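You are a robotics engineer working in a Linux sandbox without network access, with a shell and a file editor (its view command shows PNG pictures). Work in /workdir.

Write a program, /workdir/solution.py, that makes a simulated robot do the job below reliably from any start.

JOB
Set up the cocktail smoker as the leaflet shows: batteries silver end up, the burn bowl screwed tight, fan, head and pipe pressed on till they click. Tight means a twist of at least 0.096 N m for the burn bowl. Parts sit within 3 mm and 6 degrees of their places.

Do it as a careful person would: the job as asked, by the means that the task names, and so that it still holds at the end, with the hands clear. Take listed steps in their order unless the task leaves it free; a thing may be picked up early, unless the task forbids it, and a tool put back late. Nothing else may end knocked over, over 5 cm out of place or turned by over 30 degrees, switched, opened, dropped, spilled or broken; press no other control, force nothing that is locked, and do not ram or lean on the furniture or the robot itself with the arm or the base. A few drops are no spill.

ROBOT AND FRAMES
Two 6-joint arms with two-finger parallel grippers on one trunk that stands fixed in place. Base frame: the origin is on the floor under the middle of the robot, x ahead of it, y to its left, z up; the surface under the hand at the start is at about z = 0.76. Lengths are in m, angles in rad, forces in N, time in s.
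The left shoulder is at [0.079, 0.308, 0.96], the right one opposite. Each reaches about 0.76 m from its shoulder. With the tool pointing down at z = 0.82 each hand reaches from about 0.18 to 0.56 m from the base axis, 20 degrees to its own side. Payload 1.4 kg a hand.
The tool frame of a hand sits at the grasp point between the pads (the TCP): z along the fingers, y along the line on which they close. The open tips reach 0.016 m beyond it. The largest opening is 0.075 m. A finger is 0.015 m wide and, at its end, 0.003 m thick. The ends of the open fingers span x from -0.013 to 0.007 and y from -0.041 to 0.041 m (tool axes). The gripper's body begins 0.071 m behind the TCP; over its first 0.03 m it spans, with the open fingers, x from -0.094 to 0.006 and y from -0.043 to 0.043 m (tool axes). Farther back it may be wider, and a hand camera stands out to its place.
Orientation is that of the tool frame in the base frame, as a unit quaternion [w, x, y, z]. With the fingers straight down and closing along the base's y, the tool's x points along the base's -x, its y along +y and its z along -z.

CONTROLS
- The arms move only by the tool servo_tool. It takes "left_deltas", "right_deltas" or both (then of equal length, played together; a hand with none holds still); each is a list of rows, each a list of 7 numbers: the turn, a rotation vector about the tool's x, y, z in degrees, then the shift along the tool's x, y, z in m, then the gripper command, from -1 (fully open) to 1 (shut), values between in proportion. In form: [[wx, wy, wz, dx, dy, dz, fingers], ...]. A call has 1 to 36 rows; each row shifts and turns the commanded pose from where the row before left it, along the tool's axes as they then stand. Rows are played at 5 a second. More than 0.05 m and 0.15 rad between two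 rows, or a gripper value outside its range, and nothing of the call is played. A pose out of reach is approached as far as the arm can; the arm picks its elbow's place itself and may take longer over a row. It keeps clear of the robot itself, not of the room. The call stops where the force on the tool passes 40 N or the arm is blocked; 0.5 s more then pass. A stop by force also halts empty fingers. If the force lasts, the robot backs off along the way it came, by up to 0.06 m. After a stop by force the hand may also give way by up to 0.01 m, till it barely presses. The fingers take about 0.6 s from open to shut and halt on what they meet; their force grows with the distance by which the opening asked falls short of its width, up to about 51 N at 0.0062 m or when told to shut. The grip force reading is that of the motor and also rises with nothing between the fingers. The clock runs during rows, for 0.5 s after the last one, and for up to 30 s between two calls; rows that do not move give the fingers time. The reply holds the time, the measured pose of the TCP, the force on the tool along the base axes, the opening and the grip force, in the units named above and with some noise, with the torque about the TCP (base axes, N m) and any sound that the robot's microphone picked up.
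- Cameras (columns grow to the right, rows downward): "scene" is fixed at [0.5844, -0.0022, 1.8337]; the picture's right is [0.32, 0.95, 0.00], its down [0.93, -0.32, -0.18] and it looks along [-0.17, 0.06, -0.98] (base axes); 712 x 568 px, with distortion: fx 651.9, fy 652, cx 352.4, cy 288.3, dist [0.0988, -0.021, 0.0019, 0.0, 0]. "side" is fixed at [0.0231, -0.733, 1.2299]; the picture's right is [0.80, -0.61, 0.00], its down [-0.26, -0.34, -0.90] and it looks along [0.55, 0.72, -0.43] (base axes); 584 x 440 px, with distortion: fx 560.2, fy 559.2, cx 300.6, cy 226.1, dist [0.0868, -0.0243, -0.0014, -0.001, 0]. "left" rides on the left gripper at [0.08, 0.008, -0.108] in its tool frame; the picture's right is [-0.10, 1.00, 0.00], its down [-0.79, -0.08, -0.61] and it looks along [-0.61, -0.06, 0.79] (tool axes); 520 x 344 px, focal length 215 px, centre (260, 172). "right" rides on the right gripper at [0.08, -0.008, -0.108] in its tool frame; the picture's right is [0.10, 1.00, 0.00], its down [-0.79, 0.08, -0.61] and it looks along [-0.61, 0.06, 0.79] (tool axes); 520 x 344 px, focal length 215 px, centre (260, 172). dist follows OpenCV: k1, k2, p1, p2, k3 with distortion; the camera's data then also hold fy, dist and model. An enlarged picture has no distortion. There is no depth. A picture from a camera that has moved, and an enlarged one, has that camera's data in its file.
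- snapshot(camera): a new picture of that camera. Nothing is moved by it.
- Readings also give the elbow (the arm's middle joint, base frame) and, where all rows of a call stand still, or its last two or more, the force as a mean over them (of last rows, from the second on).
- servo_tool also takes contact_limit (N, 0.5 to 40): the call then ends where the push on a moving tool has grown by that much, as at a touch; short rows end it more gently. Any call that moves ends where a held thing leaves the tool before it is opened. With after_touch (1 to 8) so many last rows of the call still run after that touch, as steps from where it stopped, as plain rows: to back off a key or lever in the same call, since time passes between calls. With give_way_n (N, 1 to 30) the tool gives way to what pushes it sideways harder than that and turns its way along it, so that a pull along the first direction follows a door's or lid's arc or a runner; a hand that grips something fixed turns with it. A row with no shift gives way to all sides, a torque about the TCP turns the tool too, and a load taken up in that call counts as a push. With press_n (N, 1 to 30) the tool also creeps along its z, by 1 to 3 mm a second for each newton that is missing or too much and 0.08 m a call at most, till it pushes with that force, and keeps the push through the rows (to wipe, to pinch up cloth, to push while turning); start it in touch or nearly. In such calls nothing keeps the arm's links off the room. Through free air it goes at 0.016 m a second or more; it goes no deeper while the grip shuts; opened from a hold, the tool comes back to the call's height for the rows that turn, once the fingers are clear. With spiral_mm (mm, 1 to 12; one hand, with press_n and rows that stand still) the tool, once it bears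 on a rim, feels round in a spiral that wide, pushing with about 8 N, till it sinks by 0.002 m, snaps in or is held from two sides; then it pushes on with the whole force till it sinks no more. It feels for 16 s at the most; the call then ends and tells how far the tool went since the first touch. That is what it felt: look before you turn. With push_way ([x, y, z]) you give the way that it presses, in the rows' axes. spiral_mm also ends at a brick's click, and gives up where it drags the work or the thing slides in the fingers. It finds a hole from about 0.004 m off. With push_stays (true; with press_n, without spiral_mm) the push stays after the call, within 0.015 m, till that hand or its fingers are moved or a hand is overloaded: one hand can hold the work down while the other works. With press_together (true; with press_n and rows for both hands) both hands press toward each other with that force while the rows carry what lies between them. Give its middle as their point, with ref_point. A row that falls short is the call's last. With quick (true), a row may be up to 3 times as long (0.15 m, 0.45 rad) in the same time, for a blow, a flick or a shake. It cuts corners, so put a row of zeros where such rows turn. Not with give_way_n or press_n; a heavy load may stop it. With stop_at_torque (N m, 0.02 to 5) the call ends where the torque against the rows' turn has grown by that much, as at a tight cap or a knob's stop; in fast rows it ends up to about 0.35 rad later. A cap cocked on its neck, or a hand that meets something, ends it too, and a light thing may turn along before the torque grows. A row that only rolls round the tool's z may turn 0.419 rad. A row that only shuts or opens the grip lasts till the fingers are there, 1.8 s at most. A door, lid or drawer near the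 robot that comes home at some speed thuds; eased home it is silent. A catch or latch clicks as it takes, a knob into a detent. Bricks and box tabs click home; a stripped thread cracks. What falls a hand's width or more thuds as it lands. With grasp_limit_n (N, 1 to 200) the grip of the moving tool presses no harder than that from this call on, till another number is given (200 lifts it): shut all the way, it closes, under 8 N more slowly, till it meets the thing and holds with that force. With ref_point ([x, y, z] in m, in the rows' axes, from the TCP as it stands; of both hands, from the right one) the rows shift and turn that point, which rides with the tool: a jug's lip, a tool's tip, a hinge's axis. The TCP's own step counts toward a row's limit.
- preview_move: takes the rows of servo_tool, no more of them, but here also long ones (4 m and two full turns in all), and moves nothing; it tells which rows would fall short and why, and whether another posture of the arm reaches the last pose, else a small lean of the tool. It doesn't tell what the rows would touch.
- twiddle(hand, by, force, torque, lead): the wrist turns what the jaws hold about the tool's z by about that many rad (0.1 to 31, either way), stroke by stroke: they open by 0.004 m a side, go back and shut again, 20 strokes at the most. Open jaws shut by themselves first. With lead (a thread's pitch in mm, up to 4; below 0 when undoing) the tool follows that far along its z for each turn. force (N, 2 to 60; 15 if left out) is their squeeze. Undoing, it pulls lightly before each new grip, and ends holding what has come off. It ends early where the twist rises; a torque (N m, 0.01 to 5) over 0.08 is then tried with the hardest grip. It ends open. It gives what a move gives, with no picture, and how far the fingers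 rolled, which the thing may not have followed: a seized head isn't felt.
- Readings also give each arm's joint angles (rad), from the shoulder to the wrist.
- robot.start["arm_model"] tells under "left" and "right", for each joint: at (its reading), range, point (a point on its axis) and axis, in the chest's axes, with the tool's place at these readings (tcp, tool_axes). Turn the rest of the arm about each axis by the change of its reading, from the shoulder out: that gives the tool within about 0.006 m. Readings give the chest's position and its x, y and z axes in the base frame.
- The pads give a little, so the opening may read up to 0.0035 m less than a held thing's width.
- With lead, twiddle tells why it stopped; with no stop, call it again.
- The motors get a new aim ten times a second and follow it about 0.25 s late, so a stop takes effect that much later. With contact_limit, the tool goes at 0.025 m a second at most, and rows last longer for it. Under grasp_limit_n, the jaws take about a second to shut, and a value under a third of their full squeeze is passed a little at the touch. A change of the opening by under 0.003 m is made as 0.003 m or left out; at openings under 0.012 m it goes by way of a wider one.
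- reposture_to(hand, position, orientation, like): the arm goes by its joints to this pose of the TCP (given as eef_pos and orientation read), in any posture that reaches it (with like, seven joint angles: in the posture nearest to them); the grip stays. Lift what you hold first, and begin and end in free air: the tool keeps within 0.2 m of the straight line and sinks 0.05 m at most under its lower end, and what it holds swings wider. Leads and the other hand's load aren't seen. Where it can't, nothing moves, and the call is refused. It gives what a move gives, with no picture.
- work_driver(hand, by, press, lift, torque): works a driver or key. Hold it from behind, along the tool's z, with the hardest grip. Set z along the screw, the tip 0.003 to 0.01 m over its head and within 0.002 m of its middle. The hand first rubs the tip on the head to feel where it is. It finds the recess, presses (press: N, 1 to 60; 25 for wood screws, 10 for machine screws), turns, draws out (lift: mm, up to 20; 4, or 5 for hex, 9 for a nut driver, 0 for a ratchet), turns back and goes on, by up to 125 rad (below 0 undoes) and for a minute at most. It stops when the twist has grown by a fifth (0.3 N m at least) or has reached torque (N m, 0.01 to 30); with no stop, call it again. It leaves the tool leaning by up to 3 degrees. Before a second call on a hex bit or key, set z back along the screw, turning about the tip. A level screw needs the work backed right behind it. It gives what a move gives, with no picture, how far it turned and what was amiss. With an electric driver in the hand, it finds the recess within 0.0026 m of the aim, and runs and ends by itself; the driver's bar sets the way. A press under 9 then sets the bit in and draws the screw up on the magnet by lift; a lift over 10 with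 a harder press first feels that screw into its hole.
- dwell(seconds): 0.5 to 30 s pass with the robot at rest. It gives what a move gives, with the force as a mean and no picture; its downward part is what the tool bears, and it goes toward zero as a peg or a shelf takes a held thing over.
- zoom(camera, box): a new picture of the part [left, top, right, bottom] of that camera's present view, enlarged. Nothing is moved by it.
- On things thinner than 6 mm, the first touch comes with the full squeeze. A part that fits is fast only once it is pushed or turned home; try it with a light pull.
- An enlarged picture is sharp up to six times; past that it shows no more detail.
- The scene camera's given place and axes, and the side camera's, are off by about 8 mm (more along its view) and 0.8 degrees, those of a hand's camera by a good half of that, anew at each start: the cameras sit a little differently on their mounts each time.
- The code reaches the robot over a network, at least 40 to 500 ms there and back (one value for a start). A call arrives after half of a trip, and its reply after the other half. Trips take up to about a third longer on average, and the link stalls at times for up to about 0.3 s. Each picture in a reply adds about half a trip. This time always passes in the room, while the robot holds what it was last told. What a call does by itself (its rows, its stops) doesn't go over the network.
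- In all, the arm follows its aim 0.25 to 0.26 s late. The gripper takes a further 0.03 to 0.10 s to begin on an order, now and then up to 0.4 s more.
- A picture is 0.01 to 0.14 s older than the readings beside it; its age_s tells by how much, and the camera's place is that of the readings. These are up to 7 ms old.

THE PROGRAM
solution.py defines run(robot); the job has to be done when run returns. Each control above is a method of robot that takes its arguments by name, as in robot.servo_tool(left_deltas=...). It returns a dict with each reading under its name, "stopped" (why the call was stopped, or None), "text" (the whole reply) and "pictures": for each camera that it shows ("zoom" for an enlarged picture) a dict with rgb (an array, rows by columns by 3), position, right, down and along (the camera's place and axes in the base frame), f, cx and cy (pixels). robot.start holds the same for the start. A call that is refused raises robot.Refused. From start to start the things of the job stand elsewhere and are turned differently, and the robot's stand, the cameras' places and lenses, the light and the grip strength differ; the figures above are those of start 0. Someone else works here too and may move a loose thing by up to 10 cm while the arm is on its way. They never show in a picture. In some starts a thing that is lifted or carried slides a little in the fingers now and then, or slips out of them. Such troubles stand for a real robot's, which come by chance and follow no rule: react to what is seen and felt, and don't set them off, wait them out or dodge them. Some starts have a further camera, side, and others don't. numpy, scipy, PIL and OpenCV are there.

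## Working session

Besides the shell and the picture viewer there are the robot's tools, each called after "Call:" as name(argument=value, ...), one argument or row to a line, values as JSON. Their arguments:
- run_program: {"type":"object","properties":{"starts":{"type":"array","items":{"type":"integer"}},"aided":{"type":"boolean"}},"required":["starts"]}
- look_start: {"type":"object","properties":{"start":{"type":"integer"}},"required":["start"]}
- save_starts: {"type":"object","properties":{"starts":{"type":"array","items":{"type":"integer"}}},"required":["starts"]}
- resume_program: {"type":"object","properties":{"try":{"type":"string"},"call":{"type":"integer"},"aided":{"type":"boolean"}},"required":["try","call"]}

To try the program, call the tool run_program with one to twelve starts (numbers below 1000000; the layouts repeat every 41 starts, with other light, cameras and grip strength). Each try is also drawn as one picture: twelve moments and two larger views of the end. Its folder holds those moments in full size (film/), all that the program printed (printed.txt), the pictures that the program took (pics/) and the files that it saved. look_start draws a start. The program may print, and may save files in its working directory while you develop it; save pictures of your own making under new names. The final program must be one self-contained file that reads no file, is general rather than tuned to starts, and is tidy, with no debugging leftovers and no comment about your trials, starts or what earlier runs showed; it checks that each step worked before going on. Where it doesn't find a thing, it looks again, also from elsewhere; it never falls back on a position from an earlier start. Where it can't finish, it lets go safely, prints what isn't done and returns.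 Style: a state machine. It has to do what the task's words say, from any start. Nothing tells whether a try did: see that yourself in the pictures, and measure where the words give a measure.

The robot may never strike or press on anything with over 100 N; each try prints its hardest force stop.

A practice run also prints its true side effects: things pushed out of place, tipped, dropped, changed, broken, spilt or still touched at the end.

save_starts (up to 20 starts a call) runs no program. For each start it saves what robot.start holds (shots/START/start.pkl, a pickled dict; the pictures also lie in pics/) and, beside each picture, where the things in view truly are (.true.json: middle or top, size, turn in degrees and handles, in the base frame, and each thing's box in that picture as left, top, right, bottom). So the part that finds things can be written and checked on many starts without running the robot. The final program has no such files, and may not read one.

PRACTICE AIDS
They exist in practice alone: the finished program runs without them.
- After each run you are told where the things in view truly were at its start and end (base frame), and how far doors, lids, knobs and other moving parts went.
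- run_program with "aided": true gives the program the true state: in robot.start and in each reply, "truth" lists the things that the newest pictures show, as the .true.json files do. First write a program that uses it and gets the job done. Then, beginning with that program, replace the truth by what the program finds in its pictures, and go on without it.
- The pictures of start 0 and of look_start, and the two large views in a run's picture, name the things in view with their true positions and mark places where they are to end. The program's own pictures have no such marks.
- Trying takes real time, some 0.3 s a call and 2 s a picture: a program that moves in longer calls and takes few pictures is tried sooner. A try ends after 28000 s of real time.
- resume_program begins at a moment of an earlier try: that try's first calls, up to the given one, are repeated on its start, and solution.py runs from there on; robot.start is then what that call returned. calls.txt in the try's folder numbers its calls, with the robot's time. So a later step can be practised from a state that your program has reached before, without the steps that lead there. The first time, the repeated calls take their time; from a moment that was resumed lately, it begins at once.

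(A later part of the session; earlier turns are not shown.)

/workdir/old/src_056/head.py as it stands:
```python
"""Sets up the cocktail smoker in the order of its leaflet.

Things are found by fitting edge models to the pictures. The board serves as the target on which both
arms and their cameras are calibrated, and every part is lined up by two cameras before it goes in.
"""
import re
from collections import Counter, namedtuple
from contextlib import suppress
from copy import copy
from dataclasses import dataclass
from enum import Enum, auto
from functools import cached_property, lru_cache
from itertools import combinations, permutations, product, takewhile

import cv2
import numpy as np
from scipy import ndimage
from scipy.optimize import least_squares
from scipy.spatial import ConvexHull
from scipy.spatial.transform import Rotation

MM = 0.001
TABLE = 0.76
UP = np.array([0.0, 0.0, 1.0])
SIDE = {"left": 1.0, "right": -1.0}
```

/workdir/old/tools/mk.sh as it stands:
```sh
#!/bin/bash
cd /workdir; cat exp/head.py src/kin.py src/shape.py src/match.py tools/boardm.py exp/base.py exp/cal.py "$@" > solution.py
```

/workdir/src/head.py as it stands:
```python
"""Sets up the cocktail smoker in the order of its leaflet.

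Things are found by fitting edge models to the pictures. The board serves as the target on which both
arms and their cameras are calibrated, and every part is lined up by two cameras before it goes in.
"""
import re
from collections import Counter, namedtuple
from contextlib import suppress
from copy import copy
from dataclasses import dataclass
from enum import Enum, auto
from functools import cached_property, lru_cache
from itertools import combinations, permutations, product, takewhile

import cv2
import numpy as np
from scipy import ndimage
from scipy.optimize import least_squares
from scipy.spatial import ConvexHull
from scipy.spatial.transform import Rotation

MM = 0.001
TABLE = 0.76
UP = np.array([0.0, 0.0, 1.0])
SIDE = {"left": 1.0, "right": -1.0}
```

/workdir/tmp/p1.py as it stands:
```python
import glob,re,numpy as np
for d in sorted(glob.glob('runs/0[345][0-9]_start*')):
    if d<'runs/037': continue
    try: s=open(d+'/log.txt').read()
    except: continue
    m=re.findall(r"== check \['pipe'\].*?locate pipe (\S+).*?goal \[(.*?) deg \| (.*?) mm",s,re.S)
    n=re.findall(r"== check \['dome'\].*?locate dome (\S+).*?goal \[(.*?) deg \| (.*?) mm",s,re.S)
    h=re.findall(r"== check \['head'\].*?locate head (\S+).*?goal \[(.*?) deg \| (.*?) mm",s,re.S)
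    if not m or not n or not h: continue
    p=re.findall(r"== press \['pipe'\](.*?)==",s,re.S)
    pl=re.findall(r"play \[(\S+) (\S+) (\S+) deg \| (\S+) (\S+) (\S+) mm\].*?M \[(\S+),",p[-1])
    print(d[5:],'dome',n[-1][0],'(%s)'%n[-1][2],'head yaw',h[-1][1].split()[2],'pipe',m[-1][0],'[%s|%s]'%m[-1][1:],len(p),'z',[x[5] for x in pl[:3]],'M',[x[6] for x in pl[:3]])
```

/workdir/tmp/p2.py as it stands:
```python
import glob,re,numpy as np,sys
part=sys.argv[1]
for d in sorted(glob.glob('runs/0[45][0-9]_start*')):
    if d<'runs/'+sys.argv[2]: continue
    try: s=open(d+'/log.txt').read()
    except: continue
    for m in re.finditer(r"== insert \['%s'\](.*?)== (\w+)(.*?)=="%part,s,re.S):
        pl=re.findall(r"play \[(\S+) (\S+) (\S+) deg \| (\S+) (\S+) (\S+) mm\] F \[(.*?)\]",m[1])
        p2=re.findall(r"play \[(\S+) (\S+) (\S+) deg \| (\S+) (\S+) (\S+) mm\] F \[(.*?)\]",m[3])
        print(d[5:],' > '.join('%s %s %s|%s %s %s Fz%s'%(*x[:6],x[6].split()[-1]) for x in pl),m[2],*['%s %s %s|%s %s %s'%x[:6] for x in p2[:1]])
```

```bash
cd /workdir && python tmp/p2.py pipe 056 && python tmp/p1.py | grep "^056" | cut -c1-150; for d in runs/056_*; do grep "peak MB" $d/log.txt; done | tr '\n' ';'
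```

```text
056_start108 -1.1 -0.4 -0.3|1.4 -2.1 5.3 Fz0.05 > -2.0 -0.3 -0.5|1.9 -4.2 0.6 Fz1.73 > -0.4 0.2 -0.6|1.8 -2.6 4.2 Fz-0.3 press -0.5 -0.0 -1.1|4.7 -4.5 1.2
056_start138 -0.9 0.1 -0.2|-1.1 -1.5 4.3 Fz2.37 > -1.6 -0.1 -0.2|-0.1 -3.7 -0.8 Fz3.42 > -0.4 0.2 -0.6|1.6 -2.2 1.5 Fz0.2 press -0.4 -0.0 -0.9|3.7 -3.3 -0.2
056_start143 -1.0 -0.3 0.1|0.6 -0.4 12.9 Fz1.86 > -2.7 -0.2 -0.1|0.3 -5.1 -0.6 Fz2.6 > -0.8 0.6 -0.5|1.7 -3.7 2.6 Fz-0.4 press -0.3 -0.0 -0.5|4.3 -3.7 0.3
056_start144 -0.3 0.2 0.1|-0.5 -1.0 8.7 Fz-0.33 > -1.2 0.4 0.0|-0.8 -4.6 0.3 Fz4.75 > -0.4 0.0 0.1|-1.1 -3.3 1.2 Fz-1.3 press -0.8 -0.2 -0.3|2.1 -5.2 0.1
056_start145 -0.4 0.2 -0.1|-0.6 0.3 12.6 Fz2.79 > -0.6 0.2 -0.3|0.6 -0.7 10.5 Fz5.07 > -0.7 0.4 -0.2|-0.5 0.3 27.5 Fz-1.6 align
056_start146 -0.8 0.6 -0.4|0.4 -2.5 3.9 Fz0.44 > -0.9 0.4 -0.6|1.2 -2.7 -0.4 Fz4.7 > -0.6 0.4 -0.3|0.4 -1.9 1.3 Fz0.5 press -0.2 0.0 -0.6|3.3 -1.8 -0.7
056_start147 -0.6 -0.2 -0.5|1.2 -1.7 8.0 Fz0.84 > -1.7 -0.5 -0.5|1.5 -4.2 -0.8 Fz4.1 > -0.1 0.4 -0.2|1.4 -2.4 1.7 Fz2.5 press -0.1 0.2 -0.8|5.0 -3.0 -0.1
056_start148 -0.9 -0.1 -0.0|0.5 -2.0 2.4 Fz0.39 > -0.3 -0.3 -0.2|2.5 -1.6 1.8 Fz1.4 press -0.3 -0.4 -0.7|5.2 -2.7 -0.1
056_start149 -0.7 0.2 -0.2|0.6 -1.8 5.1 Fz0.54 > -1.4 0.1 -0.3|1.1 -3.5 0.1 Fz4.49 > -0.8 0.1 -0.4|0.8 -2.3 2.1 Fz0.6 press -0.4 -0.3 -0.5|3.6 -3.0 0.4
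056_start150 -1.6 -0.2 -0.1|-0.0 -4.5 1.0 Fz1.13 > -0.5 0.2 -0.1|1.4 -3.1 2.8 Fz-1.2 press -0.2 -0.2 -0.5|4.1 -3.5 0.6
056_start151 -0.8 0.6 -0.1|-0.2 -3.0 4.4 Fz0.41 > -1.5 0.4 -0.6|1.0 -4.5 -0.2 Fz3.88 > -0.8 0.2 -0.4|-0.2 -3.1 2.2 Fz0.2 press -0.6 -0.1 -0.8|2.8 -3.8 0.1
056_start152 -1.6 0.3 -0.5|0.5 -2.5 0.5 Fz1.03 > -0.5 -0.1 -0.5|2.9 -2.2 0.8 Fz-0.4 press -0.4 -0.3 -0.9|4.3 -3.0 -0.6
056_start108 dome 0.64 (-0.1 -0.9 1.0) head yaw 0.0 pipe 0.76 [1.7 -0.3 -0.4|-0.3 2.0 -0.1] 1 z ['1.2', '-0.1', '-1.4'] M ['-0.06', '-0.01', '-0.08']
056_start138 dome 0.71 (0.4 -0.5 0.7) head yaw 0.1 pipe 0.82 [0.8 0.0 0.0|-1.0 0.4 -0.3] 1 z ['-0.2', '-1.9', '-3.2'] M ['-0.05', '-0.01', '-0.05']
056_start143 dome 0.75 (1.4 -1.8 0.2) head yaw 1.0 pipe 0.76 [1.9 0.2 0.4|-0.4 0.3 0.7] 1 z ['0.3', '-1.5', '-3.0'] M ['-0.03', '-0.06', '-0.12']
056_start144 dome 0.71 (-3.2 0.6 1.0) head yaw 0.5 pipe 0.70 [1.3 -0.5 -0.3|-0.2 1.1 -0.5] 1 z ['0.1', '-1.5', '-2.3'] M ['-0.01', '-0.13', '-0.12']
056_start145 dome 0.73 (-0.2 -1.0 -0.4) head yaw 0.2 pipe 0.71 [0.7 0.1 -0.5|0.3 0.4 -1.1] 1 z ['-2.6', '-0.9'] M ['-0.03', '-0.12']
056_start146 dome 0.76 (-1.8 -0.8 0.3) head yaw 1.0 pipe 0.76 [-1.1 -0.0 0.2|-0.2 -0.4 -0.9] 1 z ['-0.7', '-2.5', '-4.5'] M ['-0.03', '-0.04', '-0.02'
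056_start147 dome 0.73 (-0.3 -0.5 -0.0) head yaw 1.0 pipe 0.75 [-0.2 0.2 0.0|-0.6 0.3 -0.7] 1 z ['-0.1', '-2.0', '-3.7'] M ['-0.06', '-0.04', '-0.07']
056_start148 dome 0.75 (-0.5 -0.7 -0.1) head yaw 0.5 pipe 0.76 [1.5 0.4 0.5|-0.7 0.7 0.4] 1 z ['-0.1', '-1.9', '-4.2'] M ['-0.03', '-0.08', '-0.05']
056_start149 dome 0.74 (0.3 -0.2 0.5) head yaw 0.9 pipe 0.77 [1.5 -0.5 -0.9|-0.3 2.2 -0.3] 1 z ['0.4', '-1.2', '-2.7'] M ['-0.07', '-0.09', '-0.06']
056_start150 dome 0.70 (-0.2 1.5 -0.0) head yaw 0.7 pipe 0.81 [1.1 -0.1 -0.0|-0.6 1.2 0.1] 1 z ['0.6', '-1.2', '-2.6'] M ['-0.05', '-0.03', '-0.07']
056_start151 dome 0.65 (0.7 -1.2 -0.3) head yaw 1.3 pipe 0.78 [0.2 -0.2 0.3|-1.4 -0.1 -1.0] 1 z ['0.1', '-1.5', '-4.1'] M ['-0.03', '-0.02', '-0.08']
056_start152 dome 0.78 (0.9 -0.3 0.2) head yaw -0.5 pipe 0.86 [-0.2 0.4 0.1|-0.6 0.0 -0.2] 1 z ['-0.6', '-1.4', '-2.2'] M ['-0.07', '-0.1', '-0.16']
peak MB 264 cpu 194.570507162;peak MB 263 cpu 180.785742125;peak MB 259 cpu 178.046536118;peak MB 264 cpu 184.205157223;peak MB 198 cpu 161.881087593;peak MB 258 cpu 172.433157706;peak MB 259 cpu 170.596950775;peak MB 199 cpu 169.007748741;peak MB 265 cpu 240.6470167;peak MB 268 cpu 173.795059252;peak MB 259 cpu 181.390789891;peak MB 257 cpu 206.395582274;
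```

```bash
cd /workdir && python tools/sum.py $(ls runs | grep ^056) | grep -E "^#|LOST|BACK_OFF|PUT_DOWN|SWAP|POKE|RECENTRE|unsettled|CRASH|B:|!|i align|p align" | cut -c1-420
```

```text
# 056_start108
  'first battery' t0 FIND@0 calibrate FIND@64 a@83 (right 5.3 (23 35) (44 35))  0.80 0.82 g c align unsettled x4 0.77/2(0.6 -0.1 38.6) i p r check 0.61/2(-0.2 0.2 -0.3)
  'fan' t274 a@201 (right 4.3 (44 30) (24 30))  0.86 0.82 g c align x2 0.64/2(0.3 -0.2 17.2) i p !['heard: snap'] r check 0.77/2(-0.1 -0.2 -1.3)
  'head' t335 a@247 (right 5.0 (24 35) (24 35))  0.86 0.86 0.88 g c align MOVED[3.2 1.6 1.2|-1.6 3.6 -2.1] x4 0.67/2(-0.8 0.9 13.2) i p r check 0.68/2(0.1 -0.2 1.5) POKE@315 !['heard: snap'] check 0.74/2(0.1 -0.0 -1.4)
  'pipe' t979 a@656 (right 11.2 (-10 61) (4 40)) (relay ([19.   -3.21 79.33]) (-60 40)) 0.78 0.89 0.91 g hand_over 0.84 0.83 c align x4 0.68/2(0.4 0.4 23.7) i p !['heard: snap'] r check 0.76/2(-0.3 2.0 -0.1)
   t1110 FINISH@734 B:
# 056_start138
  'fan' t232 a@179 (right 3.0 (45 15) (15 15))  0.90 0.87 g c align x2 0.70/2(0.4 0.6 15.5) i p !['heard: snap'] r check 0.75/2(-0.3 0.2 -1.2)
  'head' t295 a@226 (right 3.9 (-7 20) (24 20))  0.90 0.90 0.88 g c align x2 0.72/2(-0.2 -0.2 13.2) i p !['heard: snap'] r check 0.75/2(0.1 0.1 -0.8)
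  'pipe' t915 a@648 (right 11.1 (-14 52) (-5 50)) (relay ([19.   -3.83 78.71]) (-60 50)) 0.84 0.80 0.91 g hand_over 0.84 0.85 c align x3 0.77/2(-0.9 0.1 24.3) i p !['heard: snap'] r check 0.82/2(-1.0 0.4 -0.3)
   t1041 FINISH@722 B:
# 056_start143
  'fan' t268 a@194 (right 3.8 (20 25) (56 25))  0.87 0.82 g c align x2 0.69/2(-0.2 0.3 16.7) i p !['heard: snap'] r check 0.65/2(0.1 -0.0 -0.4)
  'head' t324 a@237 (right 4.5 (4 30) (16 30))  0.83 0.82 0.88 g c align x2 0.65/2(-0.7 0.1 13.0) i 0.64/2(0.2 0.4 4.6) align x2 0.62/2(-0.5 -0.1 14.3) i 0.63/2(-0.0 0.3 4.3) p !['heard: snap'] r check 0.74/2(-0.0 0.0 -0.7)
  'pipe' t954 a@652 (right 11.0 (-11 52) (-3 50)) (relay ([19.   -3.83 78.71]) (-60 50)) 0.84 0.81 0.86 g hand_over 0.85 0.92 c align x3 0.69/2(0.1 -0.1 22.3) i p !['heard: snap'] r check 0.76/2(-0.4 0.3 0.7)
   t1081 FINISH@724 B:
# 056_start144
  'fan' t330 a@228 (right 4.8 (39 35) (23 35))  0.86 0.04 LOST@232 FIND@232 a@253 (left 5.3 (-68 40) (-57 40))  0.76 0.67 g c align x5 0.59/2(-0.1 0.2 17.6) i p !['heard: snap'] r check 0.65/2(-0.5 0.0 -1.1)
  'head' t461 a@314 (right 5.6 (32 40) (14 40))  0.76 0.77 0.80 g c align x3 0.62/2(0.2 -0.8 13.4) i 0.66/2(0.1 -0.1 4.5) p r check 0.68/2(-0.1 -0.3 3.1) POKE@381 !['heard: snap'] check 0.76/2(0.2 -0.1 -1.4)
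  'pipe' t1175 a@728 (right 14.9 (23 33) (4 40)) (relay ([19.   -3.21 79.33]) (-29 48)) 0.68 0.74 0.86 g hand_over 0.78 0.74 c align x4 0.69/2(0.4 0.1 24.8) i p !['heard: snap'] r check 0.70/2(-0.2 1.1 -0.5)
   t1330 FINISH@809 B:
# 056_start145
  'fan' t263 a@191 (right 3.3 (-4 20) (54 20))  0.87 0.84 g c align x2 0.69/2(-0.3 -0.5 16.8) i p !['heard: snap'] r check 0.68/2(-0.5 0.2 -1.1)
  'head' t324 a@239 (right 4.0 (20 25) (24 25))  0.89 0.89 0.90 g c align x3 0.69/2(-0.2 -0.2 14.6) i p !['heard: snap'] r check 0.81/2(0.2 0.3 -0.2)
  'pipe' t920 a@609 (right 14.1 (-13 40) (-6 60)) (relay ([19.   -4.33 78.  ]) (-24 49)) 0.82 0.91 0.87 g hand_over 0.72 0.71 c align x2 0.70/2(-0.2 0.4 22.2) i align x2 0.70/2(0.2 0.5 26.1) i !['heard: snap'] p r check 0.71/2(0.3 0.4 -1.1)
   t1045 FINISH@687 B:
# 056_start146
  'fan' t319 a@182 (right 3.5 (17 20) (14 20))  0.83 0.83 g c align x3 0.68/2(-0.1 0.8 16.5) i p !['heard: snap'] r check 0.81/2(-0.2 -0.2 -1.2)
  'head' t411 a@236 (right 4.3 (34 25) (24 25))  0.83 0.82 0.82 g c align x3 0.69/2(0.4 0.1 14.0) i p !['heard: snap'] r check 0.75/2(0.2 0.0 -1.0)
  'pipe' t1167 a@620 (right 13.6 (-23 41) (-6 60)) (relay ([19.   -4.33 78.  ]) (-60 60)) 0.71 0.69 0.80 g hand_over 0.84 0.83 c align x2 0.71/2(0.1 -0.6 23.8) i p !['heard: snap'] r check 0.76/2(-0.2 -0.4 -0.9)
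   t1303 FINISH@684 B:
# 056_start147
  'fan' t303 a@206 (right 4.6 (13 30) (33 30))  0.91 0.83 g c align x2 0.72/2(0.1 0.1 17.4) i p !['heard: snap'] r check 0.84/2(-0.1 -0.2 -1.2)
  'head' t365 a@250 (right 5.6 (28 40) (13 40))  0.80 0.80 0.83 g c align x2 0.62/2(-0.6 -0.5 12.8) i 0.66/2(0.0 0.2 4.1) p !['heard: snap'] r check 0.79/2(0.0 0.0 -0.9)
  'dome' t883 a@548 (left 2.9 (0 30) (-17 30))  0.85 0.78 g c align unsettled x4 0.70/2(0.3 0.3 13.5) i r check 0.73/2(-0.3 -0.5 -0.0)
  'pipe' t961 a@605 (right 11.6 (-9 52) (3 50)) (relay ([19.   -3.83 78.71]) (-60 50)) 0.79 0.77 0.88 g hand_over 0.84 0.82 c align x3 0.77/2(-0.2 0.3 24.8) i p !['heard: snap'] r check 0.75/2(-0.6 0.3 -0.7)
   t1092 FINISH@676 B:
# 056_start148
  'fan' t252 a@193 (right 3.8 (35 25) (19 25))  0.92 0.85 g c align x2 0.70/2(-0.3 -0.1 18.4) i p !['heard: snap'] r check 0.81/2(-0.2 -0.1 -1.2)
  'head' t322 a@241 (right 4.5 (7 30) (29 30))  0.84 0.85 0.85 g c align x3 0.67/2(0.0 0.3 13.7) i p !['heard: snap'] r check 0.76/2(0.2 0.1 -0.2)
  'pipe' t930 a@625 (right 16.0 (-23 80) (-1 50)) (relay ([19.   -3.83 78.71]) (-75 80)) 0.80 0.75 0.92 g hand_over 0.87 0.83 c align x2 0.73/2(0.4 -0.1 26.2) i p !['heard: snap'] r check 0.76/2(-0.7 0.7 0.4)
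   t1050 FINISH@689 B:
# 056_start149
  'fan' t264 a@200 (right 4.3 (38 30) (24 30))  0.91 0.86 g c align x3 0.69/2(-0.5 -0.2 17.5) i p !['heard: snap'] r check 0.84/2(-0.1 -0.2 -1.3)
  'head' t356 a@260 (right 5.0 (23 35) (23 35))  0.90 0.91 0.88 g c align unsettled x3 0.72/2(0.6 -0.4 12.9) i 0.68/2(0.1 0.4 4.3) align x2 0.72/2(-0.3 0.5 12.7) i p !['heard: snap'] r check 0.71/2(0.2 -0.1 -1.1)
  'glass' t758 a@503 (left 1.8 (-0 15) (-16 15))  0.88 0.87 g c LOST@516 FIND@517 a@558 (left 6.0 (-69 42) (-16 45))  0.59 a@560 (left 6.6 (-69 34) (-16 55))  0.64 a@562 (left 6.4 (-74 37) (-16 50))  0.57 0.58 0.61 g c align x3 0.62/2(-0.0 -0.1 13.1) i r check 0.71/2(-0.4 -0.1 -0.1)
  'dome' t1001 a@656 (left 2.5 (0 25) (-16 25))  0.80 0.75 g c LOST@667 FIND@668 a@679 (left 2.4 (0 25) (-16 25))  0.85 0.85 0.81 g c align x5 0.70/2(0.6 0.1 12.7) i r check 0.74/2(0.3 -0.2 0.5)
  'pipe' t1136 a@747 (right 11.2 (-11 61) (4 40)) (relay ([19.   -3.21 79.33]) (-60 40)) 0.81 0.89 0.92 g hand_over 0.86 0.85 c align x3 0.69/2(0.9 -0.2 25.0) i p !['heard: snap'] r check 0.77/2(-0.3 2.2 -0.3)
   t1272 FINISH@822 B:
# 056_start150
  'fan' t264 a@199 (right 3.5 (14 20) (13 20))  0.86 0.83 g c align x2 0.64/2(0.4 -0.1 16.4) i 0.65/2(0.2 2.1 8.6) align x3 0.64/2(0.3 -0.2 15.6) i p !['heard: snap'] r check 0.80/2(-0.2 -0.2 -1.2)
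  'head' t378 a@282 (right 4.0 (16 25) (23 25))  0.85 0.85 0.84 g c align x3 0.71/2(0.1 -0.4 13.9) i p r check 0.70/2(0.2 0.2 2.6) POKE@336 !['heard: snap'] check 0.76/2(0.2 -0.1 -1.4)
  'glass' t823 a@529 (left 3.1 (-20 30) (-27 30))  0.28 LOST@531 FIND@531 a@542 (left 3.2 (-20 30) (-27 30))  0.91 0.87 g c align B:left/0.012/0.59 x4 0.68/2(0.7 0.4 11.9) i r check 0.74/2(-0.1 -0.6 -0.2)
  'pipe' t1044 a@688 (right 15.1 (-21 80) (-7 50)) (relay ([19.   -3.83 78.71]) (-75 80)) 0.81 0.76 0.87 g hand_over 0.84 0.86 c align x2 0.76/2(0.3 0.3 24.7) i p !['heard: snap'] r check 0.81/2(-0.6 1.2 0.1)
   t1171 FINISH@752 B:
# 056_start151
  'fan' t250 a@208 (right 3.5 (4 20) (17 20))  0.88 0.79 g c align x3 0.62/2(-0.1 0.2 17.1) i p !['heard: snap'] r check 0.67/2(-0.3 0.2 -1.2)
  'head' t317 a@263 (right 4.2 (25 25) (27 25))  0.86 0.86 0.87 g c align x3 0.66/2(0.7 -0.1 12.3) i 0.63/2(0.2 -0.5 4.2) align x2 0.65/2(-0.3 0.5 11.3) i 0.63/2(0.2 0.2 4.9) p !['heard: snap'] r check 0.68/2(0.4 0.1 -0.4)
  'pipe' t876 a@647 (right 11.4 (-23 52) (-2 50)) (relay ([19.   -3.83 78.71]) (-60 50)) 0.89 0.82 0.88 g hand_over 0.82 0.81 c align x2 0.76/2(-0.3 -0.4 24.6) i p !['heard: snap'] r check 0.78/2(-1.4 -0.1 -1.0)
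   t996 FINISH@715 B:
# 056_start152
  'fan' t272 a@203 (right 4.3 (18 30) (17 30))  0.88 0.82 g c align x3 0.67/2(0.0 0.2 17.2) i p !['heard: snap'] r check 0.82/2(-0.1 -0.3 -1.2)
  'head' t337 a@255 (right 5.0 (19 35) (17 35))  0.89 0.89 0.93 g c align x3 0.71/2(-0.6 0.5 14.1) i 0.65/2(0.3 0.3 4.4) align x2 0.68/2(-0.4 0.4 15.0) i p !['heard: snap'] r check 0.71/2(0.2 0.2 -0.8)
  'dome' t846 a@594 (left 3.3 (-0 35) (-23 35))  0.84 0.82 g c LOST@604 FIND@605 a@616 (left 3.3 (0 35) (-23 35))  0.81 0.84 0.77 g unsettled c align x4 0.72/2(-0.1 0.5 14.7) i r check 0.78/2(0.9 -0.3 0.2)
  'pipe' t984 a@685 (right 12.6 (-4 50) (-3 50)) (relay ([19.   -3.83 78.71]) (-45 69)) 0.80 0.86 0.85 g hand_over 0.76 0.77 c align MOVED[2.6 3.1 2.5|2.6 -2.2 3.2] x3 0.77/2(-0.4 -0.4 24.5) i p !['heard: snap'] r check 0.86/2(-0.6 0.0 -0.2)
   t1108 FINISH@757 B:
```

```bash
cd /workdir && tools/mk.sh && wc solution.py && awk 'length>130' solution.py | wc -l && python -m pyflakes solution.py 2>&1 | head; grep -n -i -E "debug|trial|start [0-9]|run 0|open\(|imwrite|pickle|truth|DEV|TODO" solution.py | head -20; cat tools/mk.sh
```

```text
  2346  14411 114019 solution.py
0
python3.13: No module named pyflakes
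125:    """Covariance of a twist from deviations in degrees and millimetres."""
1732:        self.todo, self.untouched, self.flaws = list(PARTS), set(PARTS), []
1754:        return self.todo[0]
1787:        return [name for name in SEARCHES if name in self.todo and name not in (*self.places, self.arm.load)]
1807:            if name not in self.todo and part.base in self.places:
1987:        if not self.todo:
2244:        self.places[self.todo.pop(0)] = seat
2247:            self.todo.insert(0, part.base)
2294:        for name in self.untouched & set(self.todo):
2340:        undone = self.flaws + self.todo
#!/bin/bash
cd /workdir; cat $(for f in $(cat src/ORDER); do echo src/$f.py; done) "$@" > solution.py; python -c "exec(open('solution.py').read().replace(\"open('log.txt'\",\"open('/dev/null'\"))"
```

```bash
cd /workdir; ls; ls tools; wc -l src/*
```

```text
exp
old
pics
runs
shots
solution.py
src
start0
tmp
tools
ck.sh
ckload.py
ed.py
env.py
mk.sh
mock.py
mont.py
relay.py
replay.py
sag.py
seq.py
sum.py
     1 src/ORDER
   203 src/arm.py
   101 src/geom.py
    25 src/head.py
   662 src/job.py
    65 src/kin.py
   206 src/match.py
   201 src/plan.py
   121 src/room.py
   215 src/shape.py
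   292 src/sight.py
   255 src/things.py
  2347 total
```

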